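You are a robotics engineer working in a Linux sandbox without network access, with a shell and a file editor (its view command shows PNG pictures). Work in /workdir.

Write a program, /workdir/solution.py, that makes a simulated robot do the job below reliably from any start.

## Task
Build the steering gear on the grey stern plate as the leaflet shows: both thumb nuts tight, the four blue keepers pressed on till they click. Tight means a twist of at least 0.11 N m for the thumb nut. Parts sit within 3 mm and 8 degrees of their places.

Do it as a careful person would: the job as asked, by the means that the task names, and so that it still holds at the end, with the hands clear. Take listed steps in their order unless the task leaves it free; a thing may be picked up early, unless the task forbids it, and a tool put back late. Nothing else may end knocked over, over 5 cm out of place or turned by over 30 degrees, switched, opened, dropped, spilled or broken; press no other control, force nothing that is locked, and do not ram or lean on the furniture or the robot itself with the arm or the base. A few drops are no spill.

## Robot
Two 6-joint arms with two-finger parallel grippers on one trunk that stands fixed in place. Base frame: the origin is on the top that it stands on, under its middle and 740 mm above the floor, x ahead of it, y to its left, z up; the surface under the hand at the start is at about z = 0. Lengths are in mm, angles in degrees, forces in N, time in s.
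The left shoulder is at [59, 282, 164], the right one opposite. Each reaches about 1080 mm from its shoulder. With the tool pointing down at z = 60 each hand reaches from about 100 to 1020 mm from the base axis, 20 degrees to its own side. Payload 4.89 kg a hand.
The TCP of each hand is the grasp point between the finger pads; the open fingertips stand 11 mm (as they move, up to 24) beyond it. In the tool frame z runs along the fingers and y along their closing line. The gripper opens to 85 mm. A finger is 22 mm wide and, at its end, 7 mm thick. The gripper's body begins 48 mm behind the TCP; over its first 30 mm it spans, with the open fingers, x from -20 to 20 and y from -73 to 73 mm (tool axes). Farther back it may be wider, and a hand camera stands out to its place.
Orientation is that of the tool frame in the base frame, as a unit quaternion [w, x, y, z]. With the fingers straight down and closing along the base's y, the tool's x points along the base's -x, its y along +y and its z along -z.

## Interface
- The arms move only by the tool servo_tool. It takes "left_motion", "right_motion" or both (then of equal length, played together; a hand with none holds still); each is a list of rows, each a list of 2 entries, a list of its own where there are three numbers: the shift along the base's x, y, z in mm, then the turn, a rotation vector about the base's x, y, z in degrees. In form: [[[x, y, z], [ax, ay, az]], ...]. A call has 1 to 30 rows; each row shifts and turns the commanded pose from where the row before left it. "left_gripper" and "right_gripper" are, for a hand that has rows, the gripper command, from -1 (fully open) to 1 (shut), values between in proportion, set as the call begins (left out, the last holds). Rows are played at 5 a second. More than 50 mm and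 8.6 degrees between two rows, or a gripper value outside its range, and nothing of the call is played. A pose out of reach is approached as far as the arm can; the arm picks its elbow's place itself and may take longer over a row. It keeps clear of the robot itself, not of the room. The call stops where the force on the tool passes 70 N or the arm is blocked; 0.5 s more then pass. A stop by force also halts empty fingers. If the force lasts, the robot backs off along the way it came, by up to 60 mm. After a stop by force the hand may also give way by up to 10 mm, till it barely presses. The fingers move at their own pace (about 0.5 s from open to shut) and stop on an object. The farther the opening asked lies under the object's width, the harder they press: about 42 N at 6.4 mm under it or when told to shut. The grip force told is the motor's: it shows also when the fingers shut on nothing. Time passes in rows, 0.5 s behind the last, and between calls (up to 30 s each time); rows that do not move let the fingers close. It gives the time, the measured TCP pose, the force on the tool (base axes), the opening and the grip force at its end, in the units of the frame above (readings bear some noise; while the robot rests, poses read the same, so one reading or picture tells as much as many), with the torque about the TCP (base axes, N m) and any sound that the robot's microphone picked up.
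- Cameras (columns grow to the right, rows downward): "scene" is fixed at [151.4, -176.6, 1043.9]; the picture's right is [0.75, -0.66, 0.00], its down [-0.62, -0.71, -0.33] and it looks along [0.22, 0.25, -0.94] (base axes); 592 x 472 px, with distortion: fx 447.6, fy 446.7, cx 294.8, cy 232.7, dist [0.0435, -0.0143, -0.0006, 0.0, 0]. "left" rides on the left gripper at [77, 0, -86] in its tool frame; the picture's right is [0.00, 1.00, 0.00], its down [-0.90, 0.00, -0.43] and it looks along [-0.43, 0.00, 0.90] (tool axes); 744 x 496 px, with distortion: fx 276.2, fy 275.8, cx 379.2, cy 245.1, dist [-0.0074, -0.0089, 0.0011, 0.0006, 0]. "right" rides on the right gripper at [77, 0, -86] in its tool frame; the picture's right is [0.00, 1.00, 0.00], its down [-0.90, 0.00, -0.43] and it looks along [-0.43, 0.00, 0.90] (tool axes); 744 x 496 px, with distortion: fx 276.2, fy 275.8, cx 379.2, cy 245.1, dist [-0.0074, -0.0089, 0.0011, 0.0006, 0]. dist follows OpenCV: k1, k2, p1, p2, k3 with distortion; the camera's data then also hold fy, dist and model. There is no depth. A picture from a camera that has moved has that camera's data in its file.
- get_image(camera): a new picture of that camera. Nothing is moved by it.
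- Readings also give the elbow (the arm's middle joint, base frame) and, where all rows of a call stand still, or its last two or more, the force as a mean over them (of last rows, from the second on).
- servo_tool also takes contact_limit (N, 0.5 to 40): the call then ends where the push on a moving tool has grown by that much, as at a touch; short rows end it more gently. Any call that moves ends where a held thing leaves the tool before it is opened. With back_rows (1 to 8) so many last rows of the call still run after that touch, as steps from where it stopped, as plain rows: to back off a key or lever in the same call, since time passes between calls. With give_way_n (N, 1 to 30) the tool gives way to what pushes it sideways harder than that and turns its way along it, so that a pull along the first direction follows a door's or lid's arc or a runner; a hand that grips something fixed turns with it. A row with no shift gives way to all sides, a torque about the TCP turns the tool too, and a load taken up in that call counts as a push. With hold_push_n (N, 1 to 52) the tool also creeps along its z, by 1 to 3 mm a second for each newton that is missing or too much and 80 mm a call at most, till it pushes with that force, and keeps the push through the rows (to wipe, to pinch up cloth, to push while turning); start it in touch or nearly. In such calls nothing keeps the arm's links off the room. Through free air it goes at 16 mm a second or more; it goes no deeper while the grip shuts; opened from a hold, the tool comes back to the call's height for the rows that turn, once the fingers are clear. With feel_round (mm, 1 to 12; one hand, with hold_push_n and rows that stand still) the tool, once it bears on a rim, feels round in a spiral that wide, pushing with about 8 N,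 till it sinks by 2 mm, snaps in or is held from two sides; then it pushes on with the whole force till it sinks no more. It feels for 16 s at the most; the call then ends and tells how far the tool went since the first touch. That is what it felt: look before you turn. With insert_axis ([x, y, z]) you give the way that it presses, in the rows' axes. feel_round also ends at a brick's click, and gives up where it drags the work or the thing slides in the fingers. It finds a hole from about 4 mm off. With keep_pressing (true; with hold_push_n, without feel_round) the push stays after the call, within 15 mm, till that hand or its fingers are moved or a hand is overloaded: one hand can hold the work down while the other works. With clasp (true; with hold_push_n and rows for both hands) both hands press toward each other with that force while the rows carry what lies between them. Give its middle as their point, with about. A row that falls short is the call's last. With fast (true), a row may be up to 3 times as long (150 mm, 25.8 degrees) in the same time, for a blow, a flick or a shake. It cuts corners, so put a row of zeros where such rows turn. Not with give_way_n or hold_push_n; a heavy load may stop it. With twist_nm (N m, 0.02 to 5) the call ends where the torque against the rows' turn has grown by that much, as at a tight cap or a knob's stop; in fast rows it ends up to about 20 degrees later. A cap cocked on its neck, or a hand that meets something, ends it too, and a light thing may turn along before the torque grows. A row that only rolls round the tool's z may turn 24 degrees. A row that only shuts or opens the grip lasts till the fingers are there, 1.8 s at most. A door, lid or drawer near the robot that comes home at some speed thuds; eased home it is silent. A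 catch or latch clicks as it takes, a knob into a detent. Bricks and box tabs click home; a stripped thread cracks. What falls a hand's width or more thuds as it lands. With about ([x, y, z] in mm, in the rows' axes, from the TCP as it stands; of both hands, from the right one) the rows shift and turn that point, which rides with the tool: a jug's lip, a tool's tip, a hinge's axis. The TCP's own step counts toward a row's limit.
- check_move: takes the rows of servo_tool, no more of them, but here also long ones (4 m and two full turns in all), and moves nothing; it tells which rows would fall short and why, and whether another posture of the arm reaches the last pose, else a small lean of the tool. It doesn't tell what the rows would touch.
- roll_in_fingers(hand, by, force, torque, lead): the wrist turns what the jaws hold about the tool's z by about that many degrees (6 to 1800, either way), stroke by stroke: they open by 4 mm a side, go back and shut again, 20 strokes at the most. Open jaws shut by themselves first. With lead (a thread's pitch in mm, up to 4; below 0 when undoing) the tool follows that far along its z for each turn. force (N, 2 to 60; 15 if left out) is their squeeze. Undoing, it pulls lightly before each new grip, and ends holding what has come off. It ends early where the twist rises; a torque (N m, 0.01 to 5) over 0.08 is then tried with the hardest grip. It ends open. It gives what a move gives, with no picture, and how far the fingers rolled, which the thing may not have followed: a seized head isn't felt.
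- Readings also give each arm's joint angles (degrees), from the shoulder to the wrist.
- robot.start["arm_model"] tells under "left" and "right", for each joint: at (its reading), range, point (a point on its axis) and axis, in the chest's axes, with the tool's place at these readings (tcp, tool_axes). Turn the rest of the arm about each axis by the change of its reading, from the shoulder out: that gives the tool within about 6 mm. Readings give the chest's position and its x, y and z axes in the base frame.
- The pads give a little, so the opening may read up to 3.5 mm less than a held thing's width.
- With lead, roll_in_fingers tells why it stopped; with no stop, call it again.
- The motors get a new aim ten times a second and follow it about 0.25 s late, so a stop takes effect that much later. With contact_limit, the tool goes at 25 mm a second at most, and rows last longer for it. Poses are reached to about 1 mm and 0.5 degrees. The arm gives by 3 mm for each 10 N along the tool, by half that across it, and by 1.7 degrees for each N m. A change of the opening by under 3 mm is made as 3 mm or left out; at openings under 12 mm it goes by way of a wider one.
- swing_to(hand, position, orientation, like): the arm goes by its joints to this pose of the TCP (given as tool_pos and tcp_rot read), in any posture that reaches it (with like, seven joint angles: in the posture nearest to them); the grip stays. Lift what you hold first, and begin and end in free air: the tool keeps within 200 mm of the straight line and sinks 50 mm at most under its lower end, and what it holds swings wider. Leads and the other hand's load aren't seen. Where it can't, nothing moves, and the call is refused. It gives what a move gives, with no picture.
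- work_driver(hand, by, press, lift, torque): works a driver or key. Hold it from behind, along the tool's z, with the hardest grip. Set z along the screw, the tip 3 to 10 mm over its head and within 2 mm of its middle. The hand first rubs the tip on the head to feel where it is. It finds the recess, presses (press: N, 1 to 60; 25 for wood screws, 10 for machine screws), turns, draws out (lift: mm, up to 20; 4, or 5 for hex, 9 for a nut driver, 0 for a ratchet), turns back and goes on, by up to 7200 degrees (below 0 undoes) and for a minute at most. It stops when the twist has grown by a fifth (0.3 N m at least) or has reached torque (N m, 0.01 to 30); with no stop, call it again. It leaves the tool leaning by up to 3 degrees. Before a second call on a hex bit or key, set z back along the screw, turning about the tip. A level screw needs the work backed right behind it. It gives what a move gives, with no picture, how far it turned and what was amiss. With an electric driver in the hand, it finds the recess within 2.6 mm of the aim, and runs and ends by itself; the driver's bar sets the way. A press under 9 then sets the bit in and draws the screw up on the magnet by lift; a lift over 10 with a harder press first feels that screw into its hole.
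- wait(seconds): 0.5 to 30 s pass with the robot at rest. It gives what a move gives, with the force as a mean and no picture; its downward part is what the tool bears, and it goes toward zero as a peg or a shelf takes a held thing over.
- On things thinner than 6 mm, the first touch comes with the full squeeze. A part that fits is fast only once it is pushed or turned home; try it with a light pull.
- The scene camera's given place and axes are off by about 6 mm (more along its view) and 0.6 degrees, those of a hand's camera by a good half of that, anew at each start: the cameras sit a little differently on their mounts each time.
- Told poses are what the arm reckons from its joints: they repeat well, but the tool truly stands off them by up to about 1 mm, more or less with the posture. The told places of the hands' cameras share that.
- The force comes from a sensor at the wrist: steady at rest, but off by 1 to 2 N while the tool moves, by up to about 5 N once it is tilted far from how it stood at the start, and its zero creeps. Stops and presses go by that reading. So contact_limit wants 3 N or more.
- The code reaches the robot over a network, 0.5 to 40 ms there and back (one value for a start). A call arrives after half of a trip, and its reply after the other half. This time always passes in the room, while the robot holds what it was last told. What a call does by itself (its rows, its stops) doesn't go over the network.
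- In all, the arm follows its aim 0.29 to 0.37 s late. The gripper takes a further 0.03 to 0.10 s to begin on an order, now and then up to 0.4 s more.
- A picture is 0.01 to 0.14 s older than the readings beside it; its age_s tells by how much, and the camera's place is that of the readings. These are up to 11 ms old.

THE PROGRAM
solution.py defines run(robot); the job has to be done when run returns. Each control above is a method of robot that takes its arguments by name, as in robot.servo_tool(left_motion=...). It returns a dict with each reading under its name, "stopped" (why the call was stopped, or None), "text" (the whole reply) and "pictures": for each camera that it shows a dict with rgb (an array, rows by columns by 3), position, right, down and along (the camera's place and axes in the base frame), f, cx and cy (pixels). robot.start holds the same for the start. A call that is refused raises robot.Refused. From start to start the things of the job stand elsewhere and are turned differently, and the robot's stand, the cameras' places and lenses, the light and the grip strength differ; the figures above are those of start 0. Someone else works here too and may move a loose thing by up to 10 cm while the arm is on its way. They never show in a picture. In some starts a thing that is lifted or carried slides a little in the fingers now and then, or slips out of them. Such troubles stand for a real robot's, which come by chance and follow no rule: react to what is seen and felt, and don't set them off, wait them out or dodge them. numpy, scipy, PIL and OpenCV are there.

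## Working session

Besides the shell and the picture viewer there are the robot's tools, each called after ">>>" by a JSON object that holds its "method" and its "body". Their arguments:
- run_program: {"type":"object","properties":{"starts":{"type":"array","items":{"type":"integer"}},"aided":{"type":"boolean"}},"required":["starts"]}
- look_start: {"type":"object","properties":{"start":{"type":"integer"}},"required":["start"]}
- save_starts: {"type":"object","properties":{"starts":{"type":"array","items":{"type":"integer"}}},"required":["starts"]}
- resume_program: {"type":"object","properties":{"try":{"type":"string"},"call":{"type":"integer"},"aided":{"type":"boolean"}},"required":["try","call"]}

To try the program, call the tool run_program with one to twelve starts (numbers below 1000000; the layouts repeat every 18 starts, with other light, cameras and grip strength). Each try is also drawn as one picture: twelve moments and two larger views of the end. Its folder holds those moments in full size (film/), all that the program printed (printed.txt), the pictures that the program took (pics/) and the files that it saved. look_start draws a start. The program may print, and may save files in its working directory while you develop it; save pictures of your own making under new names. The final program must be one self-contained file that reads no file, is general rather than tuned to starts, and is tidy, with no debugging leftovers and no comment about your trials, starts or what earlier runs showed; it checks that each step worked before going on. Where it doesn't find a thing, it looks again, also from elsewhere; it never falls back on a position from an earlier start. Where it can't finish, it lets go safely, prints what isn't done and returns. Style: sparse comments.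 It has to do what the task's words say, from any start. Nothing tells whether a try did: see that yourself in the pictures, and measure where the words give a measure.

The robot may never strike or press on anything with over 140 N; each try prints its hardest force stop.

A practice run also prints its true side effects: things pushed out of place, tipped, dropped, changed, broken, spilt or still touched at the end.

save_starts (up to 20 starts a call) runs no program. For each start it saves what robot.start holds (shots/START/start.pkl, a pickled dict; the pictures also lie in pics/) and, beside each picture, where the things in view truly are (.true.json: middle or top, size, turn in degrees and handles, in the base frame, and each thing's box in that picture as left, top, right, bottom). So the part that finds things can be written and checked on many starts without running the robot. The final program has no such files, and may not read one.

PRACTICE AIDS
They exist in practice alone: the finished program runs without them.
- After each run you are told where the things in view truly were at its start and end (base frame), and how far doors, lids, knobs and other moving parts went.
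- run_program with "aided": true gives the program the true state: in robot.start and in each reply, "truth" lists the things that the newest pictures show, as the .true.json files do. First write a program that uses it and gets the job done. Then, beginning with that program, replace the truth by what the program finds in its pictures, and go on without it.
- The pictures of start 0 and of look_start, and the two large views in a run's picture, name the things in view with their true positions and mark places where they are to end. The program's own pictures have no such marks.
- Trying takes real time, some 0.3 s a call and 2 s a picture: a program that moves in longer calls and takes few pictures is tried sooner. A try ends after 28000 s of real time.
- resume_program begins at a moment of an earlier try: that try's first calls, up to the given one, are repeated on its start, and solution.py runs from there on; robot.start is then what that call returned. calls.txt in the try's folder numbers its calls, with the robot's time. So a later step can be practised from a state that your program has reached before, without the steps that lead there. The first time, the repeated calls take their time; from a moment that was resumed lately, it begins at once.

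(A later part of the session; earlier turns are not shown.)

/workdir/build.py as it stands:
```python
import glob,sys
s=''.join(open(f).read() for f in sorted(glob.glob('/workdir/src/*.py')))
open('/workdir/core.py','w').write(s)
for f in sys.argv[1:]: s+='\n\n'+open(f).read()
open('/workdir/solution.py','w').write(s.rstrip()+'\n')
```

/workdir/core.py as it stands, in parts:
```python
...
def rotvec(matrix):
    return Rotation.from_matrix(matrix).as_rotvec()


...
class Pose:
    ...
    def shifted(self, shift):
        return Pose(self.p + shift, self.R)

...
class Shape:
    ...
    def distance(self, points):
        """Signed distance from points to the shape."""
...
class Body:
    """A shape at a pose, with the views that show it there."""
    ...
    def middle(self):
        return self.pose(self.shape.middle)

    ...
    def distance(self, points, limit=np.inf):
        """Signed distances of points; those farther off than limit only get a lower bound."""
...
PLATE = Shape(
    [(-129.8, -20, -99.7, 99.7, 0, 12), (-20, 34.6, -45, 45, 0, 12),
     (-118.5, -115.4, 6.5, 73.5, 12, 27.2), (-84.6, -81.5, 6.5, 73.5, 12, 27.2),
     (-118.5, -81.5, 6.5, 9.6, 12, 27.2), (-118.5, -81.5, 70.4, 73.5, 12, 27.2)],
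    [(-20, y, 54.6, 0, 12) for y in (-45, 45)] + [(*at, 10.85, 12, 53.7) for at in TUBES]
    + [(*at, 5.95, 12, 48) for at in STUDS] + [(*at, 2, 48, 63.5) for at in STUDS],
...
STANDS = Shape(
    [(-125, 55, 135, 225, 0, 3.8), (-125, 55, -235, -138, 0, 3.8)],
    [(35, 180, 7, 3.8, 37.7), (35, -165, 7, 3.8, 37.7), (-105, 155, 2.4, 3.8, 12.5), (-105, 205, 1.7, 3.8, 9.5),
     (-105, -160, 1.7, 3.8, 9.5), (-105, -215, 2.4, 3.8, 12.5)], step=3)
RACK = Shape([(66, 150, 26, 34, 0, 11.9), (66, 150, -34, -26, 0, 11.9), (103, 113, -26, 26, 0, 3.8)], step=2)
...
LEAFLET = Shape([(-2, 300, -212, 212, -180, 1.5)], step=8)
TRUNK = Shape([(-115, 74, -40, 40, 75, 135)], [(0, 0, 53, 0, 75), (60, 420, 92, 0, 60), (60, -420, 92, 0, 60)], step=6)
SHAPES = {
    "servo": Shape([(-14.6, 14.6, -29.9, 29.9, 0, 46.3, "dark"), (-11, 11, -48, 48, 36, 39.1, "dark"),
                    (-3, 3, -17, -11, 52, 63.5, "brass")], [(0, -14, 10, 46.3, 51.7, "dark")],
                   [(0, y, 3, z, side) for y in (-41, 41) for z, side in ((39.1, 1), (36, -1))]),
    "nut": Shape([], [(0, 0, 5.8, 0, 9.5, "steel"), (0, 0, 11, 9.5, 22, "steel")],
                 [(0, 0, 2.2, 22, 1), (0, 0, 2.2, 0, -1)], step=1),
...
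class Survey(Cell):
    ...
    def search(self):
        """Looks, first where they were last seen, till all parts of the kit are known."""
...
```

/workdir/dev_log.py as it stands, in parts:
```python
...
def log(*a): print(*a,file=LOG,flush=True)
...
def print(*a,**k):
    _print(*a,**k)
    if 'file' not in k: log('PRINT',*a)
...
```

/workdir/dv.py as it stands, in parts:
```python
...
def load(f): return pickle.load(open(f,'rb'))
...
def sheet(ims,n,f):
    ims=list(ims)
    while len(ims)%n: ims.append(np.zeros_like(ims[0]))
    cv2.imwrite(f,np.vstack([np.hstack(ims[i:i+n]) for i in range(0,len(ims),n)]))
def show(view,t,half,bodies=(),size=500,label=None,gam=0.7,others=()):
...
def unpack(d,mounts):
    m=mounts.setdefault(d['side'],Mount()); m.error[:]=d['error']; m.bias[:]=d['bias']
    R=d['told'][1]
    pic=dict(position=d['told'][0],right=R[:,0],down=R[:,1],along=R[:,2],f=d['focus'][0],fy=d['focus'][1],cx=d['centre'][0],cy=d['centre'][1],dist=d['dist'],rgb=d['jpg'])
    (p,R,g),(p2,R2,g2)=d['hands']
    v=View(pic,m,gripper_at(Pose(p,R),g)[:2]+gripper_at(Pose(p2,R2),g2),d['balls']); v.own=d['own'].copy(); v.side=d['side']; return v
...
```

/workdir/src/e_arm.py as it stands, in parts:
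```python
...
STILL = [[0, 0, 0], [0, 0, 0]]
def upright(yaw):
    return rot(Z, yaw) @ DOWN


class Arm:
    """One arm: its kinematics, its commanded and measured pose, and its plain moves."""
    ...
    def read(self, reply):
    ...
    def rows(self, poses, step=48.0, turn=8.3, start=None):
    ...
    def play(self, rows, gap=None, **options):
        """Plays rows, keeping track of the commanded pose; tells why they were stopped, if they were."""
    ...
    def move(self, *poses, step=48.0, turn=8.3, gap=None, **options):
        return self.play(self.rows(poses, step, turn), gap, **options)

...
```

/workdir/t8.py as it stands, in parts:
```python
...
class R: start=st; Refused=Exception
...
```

```bash
cd /workdir; grep -v "glide<travel\|wait look_from\|wait .*<look_round" runs/012_start0/log.txt | cut -c1-330 | awk '/PICK/{n++} n<=2' | tail -n +8 | head -120
```

```text
CONFIRM *serv 0.86/376 d0.9
#145 167s l serv glide<pick p[-203.16 -295.18   78.44] F[-0.1  0.1  0.7] T[0.   0.   0.02] g38.1/0.1  left joints allow a turn about the tool's z of: [150.0, -80.0]
#146 168s l wait pick<pick p[-203.16 -295.18   78.74] F[0.  0.  0.9] T[-0.01  0.    0.01] g38.1/0.1  
CONFIRM *serv 0.84/379 d0.5
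#148 169s l serv glide<steer p[-202.28 -295.97   72.94] F[-0.6  0.3  1.2] T[-0.03 -0.08  0.01] g38.1/0.1  left joints allow a turn about the tool's z of: [150.0, -80.0]
#149 170s l wait steer<pick p[-202.38 -295.97   72.94] F[-0.6  0.4  1.1] T[-0.06 -0.08  0.  ] g38.1/0.0  
#150 170s l serv steer<pick p[-203.08 -295.27   72.84] F[0.  0.2 0.8] T[-0.02 -0.02  0.01] g38.1/0.1  left joints allow a turn about the tool's z of: [150.0, -80.0]
#151 172s l wait steer<pick p[-203.08 -295.27   72.74] F[0.2 0.1 0.9] T[0.   0.02 0.01] g38.1/0.0  
#152 172s l serv steer<pick p[-202.58 -294.37   73.74] F[-0.3  0.   0.7] T[ 0.   -0.07  0.01] g38.1/0.0  left joints allow a turn about the tool's z of: [150.0, -80.0]
#153 174s l wait steer<pick p[-202.58 -294.57   73.84] F[-0.1  0.2  0.7] T[-0.02 -0.03  0.  ] g38.1/0.0  
#154 174s l serv steer<pick p[-202.48 -295.97   72.84] F[0.1 0.2 0.4] T[-0.03  0.    0.01] g38.1/0.1  left joints allow a turn about the tool's z of: [150.0, -80.0]
#155 175s l wait steer<pick p[-202.48 -295.87   72.84] F[-0.4  0.6  0.4] T[-0.07 -0.07  0.01] g38.1/0.1  
#156 176s l serv steer<pick p[-202.98 -295.27   73.94] F[0.  0.1 0.1] T[0.   0.   0.01] g38.1/0.0  left joints allow a turn about the tool's z of: [150.0, -80.0]
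#157 178s l serv feel<pick p[-203.17 -294.95   51.04] F[-0.2  0.4  1.1] T[-0.05 -0.04  0.  ] g38.1/0.1  left joints allow a turn about the tool's z of: [150.0, -80.0]
#158 180s l serv feel<pick p[-203.09 -295.25   46.54] F[-0.2  0.3  1. ] T[-0.04 -0.02  0.02] g38.1/0.0  left joints allow a turn about the tool's z of: [150.0, -80.0]
#159 181s l serv grip<pick p[-203.19 -295.25   46.74] F[-0.9  0.1  1.4] T[-0.04 -0.1   0.02] g29.9/41.5  left joints allow a turn about the tool's z of: [150.0, -80.0]
#160 182s l serv glide<pick p[-203.27 -295.15   51.94] F[ 0.   0.3 -1.1] T[-0.06  0.    0.  ] g29.9/41.9  left joints allow a turn about the tool's z of: [150.0, -80.0]
#161 183s l serv glide<pick p[-202.75 -295.18   82.04] F[-0.4  0.1 -0.9] T[ 0.   -0.05 -0.01] g29.9/42.4  left joints allow a turn about the tool's z of: [150.0, -80.0]
#164 190s r serv grip<post_watcher p[  40.6  -222.03  339.42] F[-0.5 -0.3 -0.1] T[ 0.02 -0.1   0.  ] g20.1/0.1  right joints allow a turn about the tool's z of: [180.0, -160.0]
#168 199s l wait measure<measure p[-99.47  40.76 118.8 ] F[-0.6  0.5  0. ] T[-0.07 -0.09  0.01] g29.9/42.1  
#170 200s r wait measure<measure p[-40.14 -58.67 133.77] F[-0.7 -0.2  0.7] T[-0.03 -0.11 -0.11] g20.1/0.0  
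MEASURE m03 servo 0.8 at [-101.29   41.08   72.45] moved [-1.54  0.61  0.77] [ 0.47 -0.01 -0.07] tilt 0.5 sup [] own [array([-0.17, -0.04, -0.22]), array([0.28, 0.04, 0.56])]
#172 202s l serv glide<line_up p[-97.27  39.97 118.59] F[-0.3  0.3 -0.2] T[-0.04 -0.06  0.  ] g29.9/41.1  left joints allow a turn about the tool's z of: [120.0, -230.0]
#173 203s l serv glide<steer p[-98.54  40.2   77.2 ] F[-0.3  0.6 -0.2] T[-0.07 -0.05  0.  ] g29.9/42.5  left joints allow a turn about the tool's z of: [120.0, -230.0]
#174 204s l wait steer<line_up p[-98.64  40.1   76.7 ] F[ 0.1  0.5 -0.4] T[-0.07  0.02  0.  ] g29.9/41.6  
#175 205s l serv steer<line_up p[-97.94  39.6   76.79] F[ 0.   0.1 -0.6] T[-0.02 -0.01  0.02] g29.9/41.9  left joints allow a turn about the tool's z of: [120.0, -230.0]
#176 206s l wait steer<line_up p[-97.83  39.5   76.79] F[-0.1  0.2 -0.5] T[-0.02 -0.01  0.02] g29.9/41.3  
#177 207s l serv steer<line_up p[-98.54  40.1   76.8 ] F[-0.3 -0.4 -0.4] T[ 0.06 -0.06  0.  ] g29.9/42.1  left joints allow a turn about the tool's z of: [120.0, -230.0]
#178 208s l wait steer<line_up p[-98.63  40.2   77.4 ] F[ 0.  -0.2 -0.7] T[ 0.03 -0.01  0.01] g29.9/41.6  
#179 209s l serv steer<line_up p[-97.74  41.    76.89] F[-0.7 -0.3 -0.7] T[ 0.04 -0.11  0.01] g29.9/41.4  left joints allow a turn about the tool's z of: [120.0, -230.0]
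#180 210s l wait steer<line_up p[-97.84  41.    76.9 ] F[-0.3 -0.1 -0.8] T[ 0.01 -0.05  0.  ] g29.9/42.1  
#181 211s l serv steer<line_up p[-97.74  39.3   76.29] F[ 0.2  0.  -0.9] T[0.   0.03 0.  ] g29.9/41.9  left joints allow a turn about the tool's z of: [120.0, -230.0]
#182 212s l wait measure<measure p[-97.64  39.3   76.29] F[ 0.2  0.  -0.6] T[-0.01  0.04  0.  ] g29.9/42.5  
#184 213s r wait measure<measure p[-40.14 -58.67 133.77] F[-0.6 -0.1  0.7] T[-0.03 -0.1  -0.08] g20.1/0.2  
MEASURE m04 servo 0.8 at [-99.84  39.8   29.91] moved [-0.08  0.37 -0.04] [ 0.06  0.19 -0.21] tilt 0.5 sup [] own [array([-0.07, -0.19, -0.24]), array([0.06, 0.11, 0.69])]
#186 214s l serv glide<steer p[-97.74  39.4   75.89] F[-0.1 -0.2 -0.5] T[ 0.02 -0.01 -0.01] g29.9/41.5  left joints allow a turn about the tool's z of: [120.0, -230.0]
#187 215s l wait steer<enter p[-98.34  40.    75.8 ] F[ 0.1  0.  -0.6] T[-0.01  0.01 -0.01] g29.9/42.1  
#188 216s l serv steer<enter p[-98.34  40.    75.8 ] F[ 0.2  0.  -0.7] T[ 0.    0.03 -0.02] g29.9/42.1  left joints allow a turn about the tool's z of: [120.0, -230.0]
#189 217s l wait steer<enter p[-98.34  40.    75.8 ] F[ 0.  -0.2 -0.7] T[ 0.02 -0.01  0.  ] g29.9/41.9  
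#190 218s l serv steer<enter p[-97.84  39.5   75.99] F[ 0.2  0.3 -0.5] T[-0.05  0.03 -0.01] g29.9/41.9  left joints allow a turn about the tool's z of: [120.0, -230.0]
#191 219s l wait steer<enter p[-97.74  39.5   76.19] F[ 0.2  0.2 -0.7] T[-0.03  0.03 -0.01] g29.9/41.8  
#192 220s l serv steer<enter p[-97.94  39.3   75.69] F[ 0.1  0.  -0.7] T[-0.03  0.03  0.01] g29.9/41.5  left joints allow a turn about the tool's z of: [120.0, -230.0]
#193 221s l wait steer<enter p[-98.14  39.5   75.7 ] F[ 0.   0.2 -0.7] T[-0.05  0.01  0.  ] g29.9/41.4  
#194 222s l serv steer<enter p[-98.04  39.5   76.29] F[ 0.1  0.  -0.5] T[-0.01  0.02  0.01] g29.9/41.9  left joints allow a turn about the tool's z of: [120.0, -230.0]
#195 224s l serv feel<enter p[-98.35  39.4   72.6 ] F[-0.6  0.5  0.6] T[-0.03 -0.03 -0.03] g29.9/42.3 stopped in row 9 (left hand): TOUCH left joints allow a turn about the tool's z of: [120.0, -230.0]
#196 225s l serv enter<fit_part p[-98.34  39.2   74.1 ] F[-0.1 -0.3 -0.7] T[ 0.05 -0.03 -0.01] g29.9/42.0  left joints allow a turn about the tool's z of: [120.0, -230.0]
#197 226s l serv glide<steer p[-97.74  39.9   75.69] F[ 0.1  0.1 -0.9] T[-0.02  0.02 -0.01] g29.9/41.3  left joints allow a turn about the tool's z of: [120.0, -230.0]
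#198 227s l wait steer<enter p[-97.74  39.9   75.69] F[-0.1 -0.1 -1. ] T[ 0.   -0.02 -0.01] g29.9/41.8  
#199 228s l serv steer<enter p[-97.34  40.2   76.29] F[-0.2  0.2 -0.9] T[-0.02 -0.05  0.  ] g29.9/41.6  left joints allow a turn about the tool's z of: [120.0, -230.0]
#200 229s l wait steer<enter p[-97.44  40.1   76.39] F[-0.5  0.  -1. ] T[ 0.   -0.09  0.  ] g29.9/41.6  
#201 230s l serv steer<enter p[-98.04  39.4   76.19] F[ 0.1  0.5 -0.7] T[-0.07  0.02  0.01] g29.9/41.6  left joints allow a turn about the tool's z of: [120.0, -230.0]
#202 231s l wait steer<enter p[-97.94  39.4   76.19] F[ 0.1  0.5 -0.7] T[-0.08  0.01  0.01] g29.9/42.0  
#203 232s l serv steer<enter p[-97.74  39.9   75.79] F[-0.2  0.2 -0.3] T[-0.04 -0.03  0.  ] g29.9/41.6  left joints allow a turn about the tool's z of: [120.0, -230.0]
#204 233s l wait steer<enter p[-97.64  39.9   75.79] F[-0.5  0.1 -0.2] T[-0.02 -0.07 -0.01] g29.9/41.6  
#205 234s l serv steer<enter p[-97.54  40.    75.39] F[-0.5 -0.4 -0.5] T[ 0.04 -0.05  0.01] g29.9/41.9  left joints allow a turn about the tool's z of: [120.0, -230.0]
#206 236s l serv feel<enter p[-97.75  40.1   72.49] F[-0.7 -0.1  0.5] T[-0.07  0.   -0.01] g29.9/41.4 stopped in row 8 (left hand): TOUCH left joints allow a turn about the tool's z of: [120.0, -230.0]
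#207 236s l serv enter<fit_part p[-97.64  39.9   74.59] F[-0.4  0.1 -0.1] T[-0.02 -0.06 -0.01] g29.9/41.8  left joints allow a turn about the tool's z of: [120.0, -230.0]
#208 237s l serv glide<steer p[-97.74  40.1   76.39] F[-0.1  0.  -0.8] T[-0.01  0.    0.  ] g29.9/42.1  left joints allow a turn about the tool's z of: [120.0, -230.0]
#209 238s l wait steer<enter p[-97.74  40.    76.39] F[-0.2  0.  -0.7] T[-0.01  0.   -0.02] g29.9/42.0  
#210 239s l serv steer<enter p[-97.84  39.9   76.09] F[-0.4  0.5 -0.5] T[-0.08 -0.04  0.  ] g29.9/41.9  left joints allow a turn about the tool's z of: [120.0, -230.0]
#211 240s l wait steer<enter p[-97.84  39.9   75.99] F[-0.4  0.4 -0.7] T[-0.04 -0.04  0.  ] g29.9/41.6  
#212 241s l serv steer<enter p[-97.74  40.1   75.69] F[-0.3  0.1 -0.3] T[ 0.   -0.05 -0.01] g29.9/42.0  left joints allow a turn about the tool's z of: [120.0, -230.0]
#213 242s l wait steer<enter p[-97.84  40.    75.69] F[-0.1  0.  -0.6] T[ 0.01 -0.03  0.01] g29.9/42.3  
#214 243s l serv steer<enter p[-97.94  39.8   75.39] F[-0.3  0.3 -0.6] T[-0.03 -0.04 -0.01] g29.9/42.1  left joints allow a turn about the tool's z of: [120.0, -230.0]
#215 244s l wait steer<enter p[-97.94  39.9   75.39] F[-0.1  0.2 -0.7] T[-0.02 -0.02  0.  ] g29.9/41.8  
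#216 245s l serv steer<enter p[-97.14  40.8   76.29] F[-0.5  0.3 -0.9] T[-0.03 -0.08  0.  ] g29.9/41.6  left joints allow a turn about the tool's z of: [120.0, -230.0]
#217 247s l serv feel<enter p[-97.75  40.9   72.69] F[-0.6 -0.5  0.2] T[0.09 0.04 0.03] g29.9/41.6 stopped in row 9 (left hand): TOUCH left joints allow a turn about the tool's z of: [120.0, -230.0]
#218 248s l serv enter<fit_part p[-97.65  40.8   74.89] F[ 0.  -0.4 -0.1] T[0.06 0.   0.01] g29.9/41.7  left joints allow a turn about the tool's z of: [120.0, -230.0]
#219 249s l serv glide<steer p[-98.24  40.3   75.9 ] F[-0.2  0.  -0.5] T[ 0.   -0.02  0.01] g29.9/41.7  left joints allow a turn about the tool's z of: [120.0, -230.0]
#220 250s l wait steer<enter p[-98.14  40.3   75.9 ] F[ 0.2 -0.2 -0.6] T[0.03 0.03 0.01] g29.9/42.0  
#221 251s l serv steer<enter p[-98.24  40.1   75.6 ] F[ 0.1 -0.2 -0.5] T[0.02 0.01 0.  ] g29.9/41.8  left joints allow a turn about the tool's z of: [120.0, -230.0]
#222 252s l wait steer<enter p[-98.24  40.2   75.6 ] F[ 0.  -0.4 -0.3] T[0.04 0.   0.  ] g29.9/42.4  
#223 253s l serv steer<enter p[-98.24  40.2   76.2 ] F[ 0.   0.1 -0.7] T[-0.01 -0.02  0.  ] g29.9/42.0  left joints allow a turn about the tool's z of: [120.0, -230.0]
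#224 254s l wait steer<enter p[-98.24  40.2   76.2 ] F[-0.1  0.  -0.7] T[ 0.01 -0.01  0.  ] g29.9/41.3  
#225 255s l serv steer<enter p[-98.14  40.3   75.9 ] F[-0.1 -0.1 -1. ] T[ 0.03 -0.01  0.03] g29.9/41.9  left joints allow a turn about the tool's z of: [120.0, -230.0]
#226 256s l wait steer<enter p[-98.14  40.3   75.9 ] F[-0.1 -0.1 -1.3] T[ 0.03 -0.01  0.02] g29.9/42.0  
#227 257s l serv steer<enter p[-98.14  40.3   75.9 ] F[-0.1 -0.1 -0.9] T[0.03 0.   0.02] g29.9/41.9  left joints allow a turn about the tool's z of: [120.0, -230.0]
#228 259s l serv feel<enter p[-98.36  40.    70.4 ] F[ 0.  -0.3 -0.2] T[ 0.05  0.02 -0.01] g29.9/41.9  left joints allow a turn about the tool's z of: [120.0, -230.0]
#229 261s l serv feel<push_home p[-98.41  40.31  59.5 ] F[-0.1  0.  -0.1] T[-0.01 -0.02  0.01] g29.9/41.9  left joints allow a turn about the tool's z of: [120.0, -230.0]
#230 263s l serv feel<push_home p[-98.51  40.11  59.2 ] F[0.  0.3 0.9] T[-0.12 -0.01  0.  ] g29.9/41.7 stopped in row 6 (left hand): TOUCH left joints allow a turn about the tool's z of: [120.0, -230.0]
#231 264s l serv fit_part<build p[-98.51  40.21  59.2 ] F[-0.2  0.   1. ] T[ 0.01 -0.01  0.01] g29.9/42.3  left joints allow a turn about the tool's z of: [120.0, -230.0]
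#232 265s l serv grip<release p[-98.51  40.21  59.1 ] F[-0.1 -0.2  0.7] T[ 0.03 -0.04  0.01] g38.4/0.1  left joints allow a turn about the tool's z of: [120.0, -230.0]
#233 266s l serv release<fit_part p[-98.46  39.8   71.4 ] F[-0.4 -0.4 -0.4] T[ 0.06 -0.06  0.  ] g38.4/0.1  left joints allow a turn about the tool's z of: [120.0, -230.0]
#234 267s l serv release<fit_part p[-98.17  41.09  94.6 ] F[ 0.1 -0.3  0. ] T[ 0.04  0.02 -0.01] g38.4/0.0  left joints allow a turn about the tool's z of: [120.0, -230.0]
#235 268s l wait measure<measure p[-98.17  40.89  94.4 ] F[-0.2  0.  -0.2] T[-0.01 -0.04  0.  ] g38.4/0.0  
#237 270s r wait measure<measure p[-40.14 -58.57 133.77] F[-0.5 -0.2  0.8] T[-0.04 -0.1  -0.09] g20.1/0.0  
MEASURE m05 servo 0.84 at [-99.98  40.02  12.47] moved [0.01 0.02 0.47] [-0.07 -0.01  0.07] tilt 0.1 sup [] own [array([-0.29,  0.08,  0.2 ]), array([0.07, 0.05, 0.68])]
PRINT servo 0.84 0.47 0.1 0.47
PICK nut at [ 116.14 -130.56   -1.23] right lean 1/0 score 0.92 tip [ 0.   0.  10.5] to [-100.   -1.   51.] cpu 52
#239 273s r serv grip<pick p[-40.14 -58.57 133.67] F[-1.  -0.3  0.5] T[-0.03 -0.13 -0.13] g30.9/0.1  right joints allow a turn about the tool's z of: [60.0, -290.0]
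#242 280s r serv glide<pick p[ 119.21 -133.25  123.27] F[0.1 0.2 0. ] T[-0.06  0.    0.02] g30.9/0.0  right joints allow a turn about the tool's z of: [150.0, -190.0]
#243 282s r wait pick<pick p[ 119.21 -133.25  123.27] F[-0.2  0.3  0.2] T[-0.06 -0.03  0.01] g30.9/0.1  
CONFIRM drag 0.92/294 d0.3 tie  0.80/353 d0.4 gree 0.90/400 d0.8 bush 0.76/114 d1.2 bush 0.80/123 d0.9 horn 0.80/227 d0.5 *nut 0.90/140 d0.9
#245 283s r serv glide<pick p[ 117.97 -131.7    63.88] F[-0.4  0.5  0.4] T[-0.09 -0.07  0.  ] g30.9/0.1  right joints allow a turn about the tool's z of: [150.0, -190.0]
#246 284s r wait pick<pick p[ 118.08 -131.7    64.18] F[-0.5  0.3  0.5] T[-0.06 -0.07  0.  ] g30.9/0.0  
CONFIRM drag 0.88/281 d1.0 tie  0.96/352 d0.2 gree 0.83/388 d1.1 bush 0.78/121 d1.1 bush 0.87/135 d0.8 horn 0.94/107 d0.5 *nut 0.86/140 d0.7
#248 285s r serv glide<steer p[ 117.86 -131.6    59.18] F[-0.2  0.6  0.4] T[-0.08 -0.03  0.  ] g30.9/0.1  right joints allow a turn about the tool's z of: [150.0, -190.0]
#249 286s r wait steer<pick p[ 117.85 -131.6    59.08] F[-0.1  0.4  0.3] T[-0.05 -0.03  0.  ] g30.9/0.0  
#250 287s r serv steer<pick p[ 118.76 -132.2    58.88] F[-0.6  0.2  0. ] T[-0.03 -0.1  -0.02] g30.9/0.0  right joints allow a turn about the tool's z of: [150.0, -190.0]
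#251 288s r wait steer<pick p[ 118.76 -132.2    58.98] F[-0.8  0.3  0. ] T[-0.05 -0.14 -0.02] g30.9/0.1  
#252 289s r serv steer<pick p[ 117.85 -131.7    58.18] F[-0.4  0.5  0.4] T[-0.07 -0.07  0.  ] g30.9/0.1  right joints allow a turn about the tool's z of: [150.0, -190.0]
#253 290s r wait steer<pick p[ 117.85 -131.7    58.18] F[-0.6  0.5  0.3] T[-0.08 -0.09 -0.01] g30.9/0.0  
#254 291s r serv steer<pick p[ 118.56 -132.3    58.78] F[-0.4 -0.1  0. ] T[ 0.   -0.07 -0.02] g30.9/0.1  right joints allow a turn about the tool's z of: [150.0, -190.0]
#255 292s r wait steer<pick p[ 118.56 -132.3    58.68] F[-0.6  0.2 -0.2] T[-0.05 -0.1  -0.01] g30.9/0.0  
#256 293s r serv steer<pick p[ 117.75 -131.5    58.68] F[-0.1  0.1 -0.2] T[-0.04 -0.02  0.  ] g30.9/0.0  right joints allow a turn about the tool's z of: [150.0, -190.0]
#257 295s r serv feel<pick p[ 116.86 -131.18   36.18] F[-0.1  0.2 -0.2] T[-0.05 -0.03 -0.01] g30.9/0.1  right joints allow a turn about the tool's z of: [150.0, -190.0]
#258 297s r serv feel<pick p[ 116.85 -131.28   31.98] F[0.  0.3 0.6] T[-0.05 -0.02  0.02] g30.9/0.0  right joints allow a turn about the tool's z of: [150.0, -190.0]
#259 298s r serv grip<pick p[ 116.75 -131.28   32.08] F[-0.7  0.2  0.5] T[-0.04 -0.1   0.  ] g21.1/41.9  right joints allow a turn about the tool's z of: [150.0, -190.0]
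#260 299s r serv glide<pick p[ 116.67 -131.39   37.98] F[-0.2  0.3 -1. ] T[-0.04 -0.04 -0.02] g21.1/41.4  right joints allow a turn about the tool's z of: [150.0, -190.0]
#261 300s r serv glide<pick p[ 116.59 -131.31   68.28] F[-0.2  0.2 -0.9] T[-0.03 -0.06 -0.02] g21.1/41.2  right joints allow a turn about the tool's z of: [150.0, -190.0]
#266 308s l serv grip<post_watcher p[-24.04 104.91 420.36] F[-0.3  0.  -0.3] T[ 0.01 -0.08  0.06] g20.4/0.0  left joints allow a turn about the tool's z of: [140.0, -200.0]
#269 313s l wait measure<measure p[ -6.96  59.39 134.65] F[-0.3  1.6  1.2] T[ 0.03 -0.06  0.23] g20.4/0.1  
#271 314s r wait measure<measure p[-99.87  -1.71 112.55] F[-0.3  0.1 -0.1] T[-0.02 -0.08  0.  ] g21.1/41.8  
MEASURE m08 nut 0.82 at [-98.91  -1.65  80.39] moved [ 0.37 -0.62  2.47] [ 1.53 -1.59 -0.03] tilt 2.4 sup [] own [array([-0.48,  0.27,  0.24]), array([ 0.33, -0.  , -0.01])]
#273 315s r serv glide<line_up p[-99.88  -0.21 112.55] F[ 0.   0.4 -1. ] T[-0.07 -0.01 -0.02] g21.1/41.7  right joints allow a turn about the tool's z of: [180.0, -160.0]
#274 316s r serv glide<steer p[-100.03   -0.5    98.35] F[ 0.2  0.2 -0.4] T[-0.03  0.02 -0.02] g21.1/42.0  right joints allow a turn about the tool's z of: [180.0, -160.0]
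#275 317s r wait steer<line_up p[-100.03   -0.4    98.55] F[ 0.5  0.  -0.3] T[-0.01  0.06 -0.01] g21.1/41.7  
#276 318s r serv steer<line_up p[-99.13   0.41  98.55] F[-0.1  0.3 -0.8] T[-0.06 -0.02  0.  ] g21.1/41.8  right joints allow a turn about the tool's z of: [180.0, -160.0]
#277 319s r wait steer<line_up p[-99.23   0.41  98.55] F[-0.3  0.6 -0.5] T[-0.1  -0.07  0.01] g21.1/41.5  
#278 320s r serv steer<line_up p[-100.13   -0.4    98.15] F[-0.1  0.1 -0.6] T[-0.02 -0.02  0.  ] g21.1/42.1  right joints allow a turn about the tool's z of: [180.0, -160.0]
```

```bash
cd /workdir; cat > lg.py <<'E'
import sys,re
# lg.py run first last [skip-regex]
L=open(f'/workdir/runs/{sys.argv[1]}/log.txt').read().split('\n')
a,b=int(sys.argv[2]),int(sys.argv[3]); skip=sys.argv[4] if len(sys.argv)>4 else 'glide|wait|steer|CONFIRM|grip<post|release<'
n=0
for l in L:
    m=re.match(r'#(\d+)',l)
    if m: n=int(m[1])
    if a<=n<=b and (not re.search(skip,l) or 'stopped' in l):
        l=re.sub(r" (left|right) joints allow a turn about the tool's z of: \[.*?\]",'',l); l=re.sub(r' own \[array.*','',l); l=re.sub(r'stopped in row (\d+) \(\w+ hand\):',r'@\1',l)
        l=re.sub(r'\s+',' ',l).replace('[ ','[').replace(' ]',']').replace('array','').replace(' serv ',' ').replace('np.float64','')
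        if len(sys.argv)<6: l=re.sub(r' T\[.*?\]','',l)
        print(l[:600])
E
python3 lg.py 012_start0 279 540
```

```text
MEASURE m09 nut 0.84 at [-100.15 -1.17 66.66] moved [-0.09 0.1 -0.13] [1.12 -0.41 -0.] tilt 1.1 sup []
#296 338s r feel<screw p[-99.67 0.51 89.25] F[-0.2 -0.6 -0.3] g20.7/41.7 @15 TOUCH
#299 354s r roll screw<fit_part p[-99.46 -0.59 90.15] F[-0.8 -5.5 3.] g31.6/0.0 the twist at the wrist rose to the torque asked for fingers rolled: 34.0 strokes: 2
#300 355s r fit_part<build p[-99.56 -0.59 90.05] F[-1.1 -5.2 3.2] g31.6/0.1 
#301 356s r grip<release p[-99.56 -0.59 90.05] F[-1.5 -5. 3.4] g31.6/0.0 
MEASURE m10 nut 0.81 at [-99.9 -1.39 56.2] moved [0.08 -0.39 5.2] [-0.34 0.59 0.37] tilt 0.7 sup []
PRINT nut 0.81 5.22 0.7 5.2
PICK nut at [-225.98 223.99 0.84] right lean 0/0 score 0.87 tip [0. 0. 10.5] to [-100. 81. 51.] cpu 56
#308 362s r grip<pick p[-97.84 1.89 124.14] F[0. 0.4 -0.7] g31.6/0.1 
#329 385s r feel<pick p[-224.75 224.03 38.93] F[-0.2 0. 0.1] g31.6/0.1 
#330 387s r feel<pick p[-224.47 224.23 34.53] F[0.4 0.1 0.5] g31.6/0.1 
#331 388s r grip<pick p[-224.57 224.23 34.53] F[0.1 0.3 0.5] g20.4/41.9 
MEASURE m13 nut 0.82 at [-98.64 81.49 79.73] moved [1.02 0.18 1.15] [2.03 -1.49 -0.02] tilt 2.3 sup []
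MEASURE m14 nut 0.85 at [-100.26 81.16 66.34] moved [0.23 0.05 -0.2] [0.11 0.35 0.] tilt 0.4 sup []
#368 437s r feel<screw p[-99.88 82.21 90.22] F[-0.1 1.5 -0.6] g20.4/41.7 @16 TOUCH
#371 502s r roll screw<fit_part p[-100.29 81.81 87.82] F[-0.3 0.3 -0.4] g31.6/0.0 fingers rolled: 1050.0 strokes: 7
#372 562s r roll screw<fit_part p[-100.29 82.01 86.52] F[0. 0.4 -0.4] g31.6/0.0 fingers rolled: 900.0 strokes: 6
#373 595s r roll screw<fit_part p[-100.39 81.61 86.22] F[-0.3 0.2 -0.7] g31.6/0.1 the twist at the wrist rose to the torque asked for fingers rolled: 239.0 strokes: 4
#374 596s r fit_part<build p[-100.39 81.61 86.22] F[0. -0.1 -0.4] g31.6/0.2 
#375 597s r grip<release p[-100.39 81.61 86.22] F[0.2 0.1 -0.6] g31.6/0.1 
MEASURE m15 nut 0.81 at [-100.41 81.01 52.37] moved [-0.42 0.01 1.37] [1.04 0.73 -0.08] tilt 1.3 sup []
PRINT nut 0.81 1.43 1.3 1.37
PICK bush at [83.42 -72.57 -0.48] left lean 0/0 score 0.81 tip [0. 0. 20.3] to [-0. 50. 36.] cpu 59
#382 604s l grip<pick p[130.07 367.08 340.96] F[-0.4 -0.5 -0.5] g28.6/0.0 
#402 626s l feel<pick p[84.34 -73.4 47.08] F[-0.5 0. 0.7] g28.6/0.1 
#403 628s l feel<pick p[84.33 -73.3 43.48] F[-0.2 0.1 0.6] g28.6/0.0 
#404 629s l grip<pick p[84.33 -73.3 43.58] F[-0.3 0.2 0.9] g18.4/42.0 
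MEASURE m18 bush 0.87 at [-0.31 50.29 69.54] moved [-0.19 0.14 1.64] [1.45 -0.43 0.12] tilt 1.8 sup []
MEASURE m19 bush 0.89 at [0.13 48.51 56.28] moved [-0.23 -0.45 -0.37] [-0.31 0.13 -0.] tilt 0.2 sup []
MEASURE m20 bush 0.89 at [0.12 49.93 56.5] moved [0.1 0.01 -0.09] [-0.01 -0.1 -0.] tilt 0.2 sup []
#446 674s l feel<enter p[0.91 51.04 94.41] F[-1. 0.6 -0.5] g18.4/41.3 
#447 676s l feel<push_home p[1.25 51.15 80.51] F[-0.6 0. 0.5] g18.4/42.3 
#448 679s l feel<push_home p[1.25 50.76 79.81] F[-0.4 0.3 0.7] g18.0/42.2 @9 TOUCH
#449 680s l fit_part<build p[1.25 50.76 79.81] F[-0.3 0.4 0.2] g18.0/41.6 
#450 681s l grip<release p[0.65 49.85 79.71] F[-0.4 0.3 0.4] g27.9/0.1 
MEASURE m21 bush 0.83 at [0.47 50.28 35.42] moved [0.48 0.28 -0.58] [1.03 -0.25 -0.07] tilt 1.1 sup []
PRINT bush 0.83 0.8 1.1 -0.58
PICK bush at [23.84 -94.47 -0.23] right lean 0/0 score 0.80 tip [0. 0. 20.3] to [0. -50. 36.] cpu 62
#457 687s r grip<pick p[111.07 44.53 127.45] F[-2.4 -0.1 0.5] g28.6/0.1 
#477 709s r feel<pick p[24.31 -94.53 47.78] F[0.8 -0.1 -0.2] g28.6/0.1 
#478 710s r feel<pick p[24. -94.83 43.38] F[-0.1 0.2 0.5] g28.6/0.0 
#479 711s r grip<pick p[24. -94.83 43.38] F[-0.3 -0.1 0.3] g18.7/42.5 
MEASURE m24 bush 0.84 at [0.43 -51.03 69.01] moved [0.28 -1.02 1.31] [-0.06 0.18 0.12] tilt 0.3 sup []
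MEASURE m25 bush 0.86 at [-0.2 -50.16 55.55] moved [-0.03 -0.12 -0.66] [0.36 0.4 0.] tilt 0.8 sup []
MEASURE m26 bush 0.87 at [0.18 -50.54 56.9] moved [0.04 0.06 0.25] [0.18 0.02 0.] tilt 0.3 sup []
#529 767s r feel<enter p[-0.62 -48.74 94.42] F[0.4 0.6 -0.5] g18.7/41.9 
#530 770s r feel<push_home p[-0.68 -48.72 80.52] F[0.3 0.5 0.1] g18.7/41.7 
#531 772s r feel<push_home p[-0.68 -48.92 79.52] F[0.9 0.4 0.3] g18.7/41.7 @9 TOUCH
#532 773s r fit_part<build p[-0.78 -48.92 79.52] F[0.4 0.5 0.6] g18.7/41.4 
#533 774s r grip<release p[-0.78 -48.92 79.52] F[0.4 0.3 0.1] g28.6/0.1 
MEASURE m27 bush 0.83 at [-0.27 -49.21 35.37] moved [-0.26 0.79 -0.63] [0.59 0.39 -0.16] tilt 0.7 sup []
PRINT bush 0.83 1.04 0.7 -0.63
```

```bash
cd /workdir; cat >> dv.py <<'E'
ALLSH=dict(SHAPES,plate=PLATE,stands=STANDS,rack=RACK,leaflet=LEAFLET,trunk=TRUNK)
def rec(run,name,when='after'):
    d=load(f'/workdir/runs/{run}/{name}.pkl'); M={}
    vs=[unpack(x,M) for x in d['views']]
    for v,x in zip(vs,d['views']): v.mount.grey=x['grey']
    B=[Body(ALLSH[n],Pose(p,R),n) for n,p,R in d.get(when,d['before'])]
    return vs,B,(B[d['part']] if 'part' in d else None),[B[i] for i in d.get('supports',[])],d
E
cat > sm.py <<'E'
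# sm.py run half name... : overlay sheet of recorded measurements
from dv import *
import sys
ims=[]; half=float(sys.argv[2]); size=400 if len(sys.argv)<7 else 330
for n in sys.argv[3:]:
    raw=n.endswith('r'); run=sys.argv[1]
    if ':' in n: run,n=n.split(':')
    vs,B,part,sup,_=rec(run,n.rstrip('r'))
    near=[b for b in B if b.name not in('leaflet','trunk','stands','rack') and b.distance(part.middle[None])[0]<half*1.5]
    ims+=[show(v,part.middle-Z*half*0.25,half,[] if raw else near,size=size,label=n+v.side[0]) for v in vs]
sheet(ims,4,'v/a.png')
E
python3 sm.py 012_start0 32 m04 m09 m20 m27
```

```text
(no output)
```

View /workdir/v/a.png

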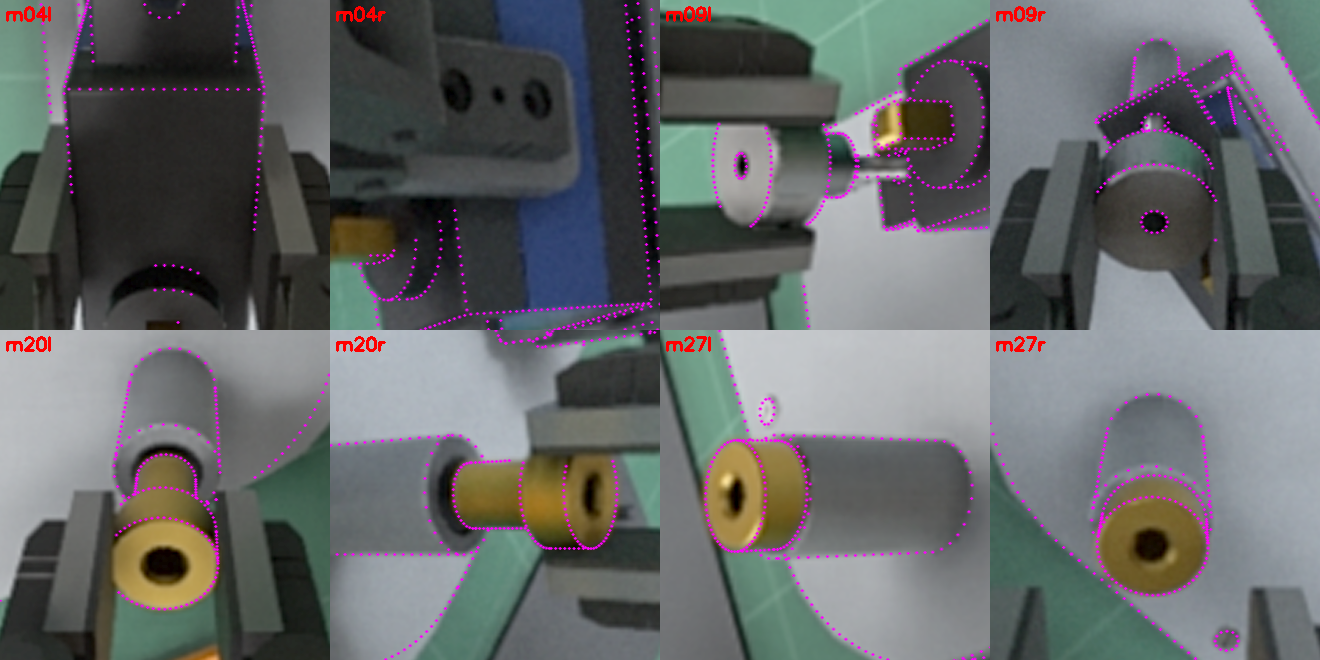

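```bash
cd /workdir
cat > dev3.py <<'E'
import pickle
def run(robot):
    arm=Arm(robot,'left'); rng=np.random.default_rng(1); out=[]
    home=Pose((330,80,160),upright(60)); arm.move(home,gap=20); arm.aim=home
    def rec(tag): out.append((tag,arm.aim.p.copy(),arm.at.p.copy(),rotvec(arm.at.R@arm.aim.R.T),arm.force.copy()))
    rec('start')
    for i in range(24):
        arm.move(home.shifted(np.r_[rng.uniform(-.6,.6,2),0])); rec('small')
    for mode,(h,step) in enumerate(((8,8),(8,2),(3,0.6))):
        for i in range(10):
            t=home.shifted(np.r_[rng.uniform(-.6,.6,2),0])
            arm.play(arm.rows([t.shifted(Z*h)])+arm.rows([t],step,start=t.shifted(Z*h))); rec(f'down{mode}')
    for i in range(10):
        t=home.shifted(np.r_[rng.uniform(-.6,.6,2),0])
        arm.play(arm.rows([t.shifted((3,3,3))])+arm.rows([t],1.5,start=t.shifted((3,3,3)))); rec('diag')
    for i in range(10):
        t=home.shifted(np.r_[rng.uniform(-.6,.6,2),0])
        arm.move(*[t.shifted(np.array([np.cos(a),np.sin(a),0])*r) for a,r in zip(np.arange(9)*2.1,np.linspace(2,0,9))]); rec('dither')
    for i in range(4):
        arm.play([STILL]); rec('still')
    for i in range(10):
        arm.move(arm.aim.shifted(X*0.15)); rec('stepx')
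    for i in range(10):
        arm.move(arm.aim.shifted(Y*0.15)); rec('stepy')
    pickle.dump(out,open('exp.pkl','wb'))
E
python3 build.py dev3.py
```

```text
(no output)
```

>>> {"method": "run_program", "body": {"starts": [0]}}

```text
start 0: the program ran to its end; ended at 131 s after 99 calls; force stops 0; side effects: none; picture: runs/013_start0/film.png
truly, at the start (base frame, mm): steering servo middle [166.0, -225.0, 32.0], turned -92.0 degrees; rudder bush middle [454.0, -3.0, 14.0], turned 112.0 degrees; rudder bush middle [394.0, -25.0, 14.0], turned 23.0 degrees; red tiller middle [352.0, 324.0, 7.0], turned 81.0 degrees; green tiller middle [476.0, -219.0, 7.0], turned 0.0 degrees; servo horn middle [534.0, -123.0, 10.0], turned 177.0 degrees; tie bar middle [505.0, 70.0, 14.0], turned -90.0 degrees; drag link middle [454.0, 76.0, 14.0], turned -91.0 degrees; thumb nut middle [145.0, 294.0, 11.0], turned -40.0 degrees; thumb nut middle [486.0, -61.0, 11.0], turned 154.0 degrees; link keeper middle [210.0, 134.0, 7.0], turned -88.0 degrees; link keeper middle [465.0, 224.0, 7.0], turned -77.0 degrees; link keeper middle [374.0, -244.0, 7.0], turned 174.0 degrees; link keeper middle [436.0, 175.0, 7.0], turned -3.0 degrees; leaflet middle [667.0, 31.0, 133.0], turned -89.0 degrees; fore deck middle [535.0, 441.0, 9.0], turned -90.0 degrees
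truly, at the end (base frame, mm): steering servo middle [166.0, -225.0, 32.0], turned -92.0 degrees; rudder bush middle [454.0, -3.0, 14.0], turned 112.0 degrees; rudder bush middle [394.0, -25.0, 14.0], turned 23.0 degrees; red tiller middle [352.0, 324.0, 7.0], turned 81.0 degrees; green tiller middle [476.0, -219.0, 7.0], turned 0.0 degrees; servo horn middle [534.0, -123.0, 10.0], turned 177.0 degrees; tie bar middle [505.0, 70.0, 14.0], turned -90.0 degrees; drag link middle [454.0, 76.0, 14.0], turned -91.0 degrees; thumb nut middle [145.0, 294.0, 11.0], turned -40.0 degrees; thumb nut middle [486.0, -61.0, 11.0], turned 154.0 degrees; link keeper middle [210.0, 134.0, 7.0], turned -88.0 degrees; link keeper middle [465.0, 224.0, 7.0], turned -77.0 degrees; link keeper middle [374.0, -244.0, 7.0], turned 174.0 degrees; link keeper middle [436.0, 175.0, 7.0], turned -3.0 degrees; leaflet middle [667.0, 31.0, 133.0], turned -89.0 degrees; aft deck middle [405.0, 445.0, 16.0], turned -90.0 degrees
```

```bash
cd /workdir; python3 - <<'E'
from dv import *
o=load(sorted(glob.glob('runs/*/exp.pkl'))[-1])
for tag in ('small','down0','down1','down2','diag','dither','still'):
    e=np.array([b-a for t,a,b,r,f in o if t==tag]); r=np.degrees([r for t,a,b,r,f in o if t==tag]); print(tag,e.mean(0),e.std(0),r.mean(0),r.std(0))
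for i,(t,a,b,r,f) in enumerate(o):
    if t in('stepx','stepy') or t=='small' and i<16 or t=='down1': print(t,(a-o[i-1][1])[:2],(b-a))
E
```

```text
small [ 0.5  -0.46 -0.25] [0.26 0.31 0.12] [ 0.   0.  -0.1] [0. 0. 0.]
down0 [ 0.37 -0.47  0.07] [0.15 0.25 0.22] [ 0.   0.  -0.1] [0. 0. 0.]
down1 [ 0.35 -0.85 -0.11] [0.15 0.18 0.32] [ 0.   0.  -0.1] [0. 0. 0.]
down2 [ 0.23 -0.79  0.12] [0.31 0.25 0.12] [ 0.   0.  -0.1] [0. 0. 0.]
diag [-0.77 -1.81 -0.98] [0.79 0.69 0.63] [ 0.   0.  -0.1] [0. 0. 0.]
dither [-1.47 -2.79 -2.35] [0.24 0.29 0.13] [ 0.   0.  -0.1] [0. 0. 0.]
still [-1.45 -2.42 -2.65] [0.   0.   0.05] [ 0.   0.  -0.1] [0. 0. 0.]
small [0.01 0.54] [ 0.59 -0.44 -0.1 ]
small [-0.44 -0.  ] [ 0.93 -0.44 -0.1 ]
small [ 0.2  -0.63] [ 0.13 -0.71 -0.3 ]
small [ 0.62 -0.02] [ 0.31  0.11 -0.3 ]
small [-0.33 -0.46] [ 0.74 -0.73 -0.3 ]
small [0.24 0.61] [ 0.4  -0.05 -0.1 ]
small [-0.51  0.3 ] [ 0.9  -0.45 -0.2 ]
small [-0.03 -0.4 ] [ 0.94 -0.04 -0.2 ]
small [-0.2  -0.06] [ 0.54 -0.88 -0.3 ]
small [ 0.08 -0.17] [ 0.46 -0.71 -0.3 ]
small [0.66 0.02] [ 0.4  -0.04 -0.1 ]
small [-0.32  0.84] [ 0.72 -0.88 -0.1 ]
small [ 0.57 -0.31] [ 0.15 -0.57 -0.1 ]
small [-0.5  -0.54] [ 0.65 -0.03 -0.1 ]
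small [-0.46  0.83] [ 0.41 -0.26 -0.1 ]
down1 [0.71 0.39] [ 0.23 -0.96 -0.2 ]
down1 [-0.79 -0.58] [ 0.52 -0.88 -0.7 ]
down1 [ 0.89 -0.07] [ 0.63 -0.81 -0.5 ]
down1 [-0.37 -0.48] [ 0.29 -0.83 -0.2 ]
down1 [0.1  1.07] [ 0.39 -0.5  -0.2 ]
down1 [ 0.18 -0.04] [ 0.31 -0.56  0.3 ]
down1 [-0.2  -0.77] [ 0.51 -1.09 -0.1 ]
down1 [ 0.13 -0.04] [ 0.18 -0.85  0.4 ]
down1 [ 0.08 -0.18] [ 0.3  -0.98  0.2 ]
down1 [-0.01  0.12] [ 0.11 -1.   -0.1 ]
stepx [0.15 0.  ] [-1.6  -2.42 -2.7 ]
stepx [0.15 0.  ] [-1.75 -2.42 -2.6 ]
stepx [0.15 0.  ] [-1.9  -2.42 -2.6 ]
stepx [0.15 0.  ] [-2.05 -2.42 -2.7 ]
stepx [0.15 0.  ] [-2.2  -2.42 -2.7 ]
stepx [0.15 0.  ] [-2.35 -2.42 -2.7 ]
stepx [0.15 0.  ] [-2.5  -2.42 -2.7 ]
stepx [0.15 0.  ] [-2.65 -2.42 -2.7 ]
stepx [0.15 0.  ] [-2.8  -2.42 -2.7 ]
stepx [0.15 0.  ] [-2.15 -3.12 -2.5 ]
stepy [0.   0.15] [-2.05 -3.27 -2.5 ]
stepy [0.   0.15] [-2.05 -3.42 -2.5 ]
stepy [0.   0.15] [-2.15 -2.27 -2.6 ]
stepy [0.   0.15] [-2.15 -2.52 -2.6 ]
stepy [0.   0.15] [-2.15 -2.67 -2.6 ]
stepy [0.   0.15] [-2.15 -2.82 -2.6 ]
stepy [0.   0.15] [-2.15 -2.97 -2.6 ]
stepy [0.   0.15] [-2.15 -3.12 -2.6 ]
stepy [0.   0.15] [-2.15 -3.27 -2.6 ]
stepy [0.   0.15] [-2.35 -1.82 -2.6 ]
```

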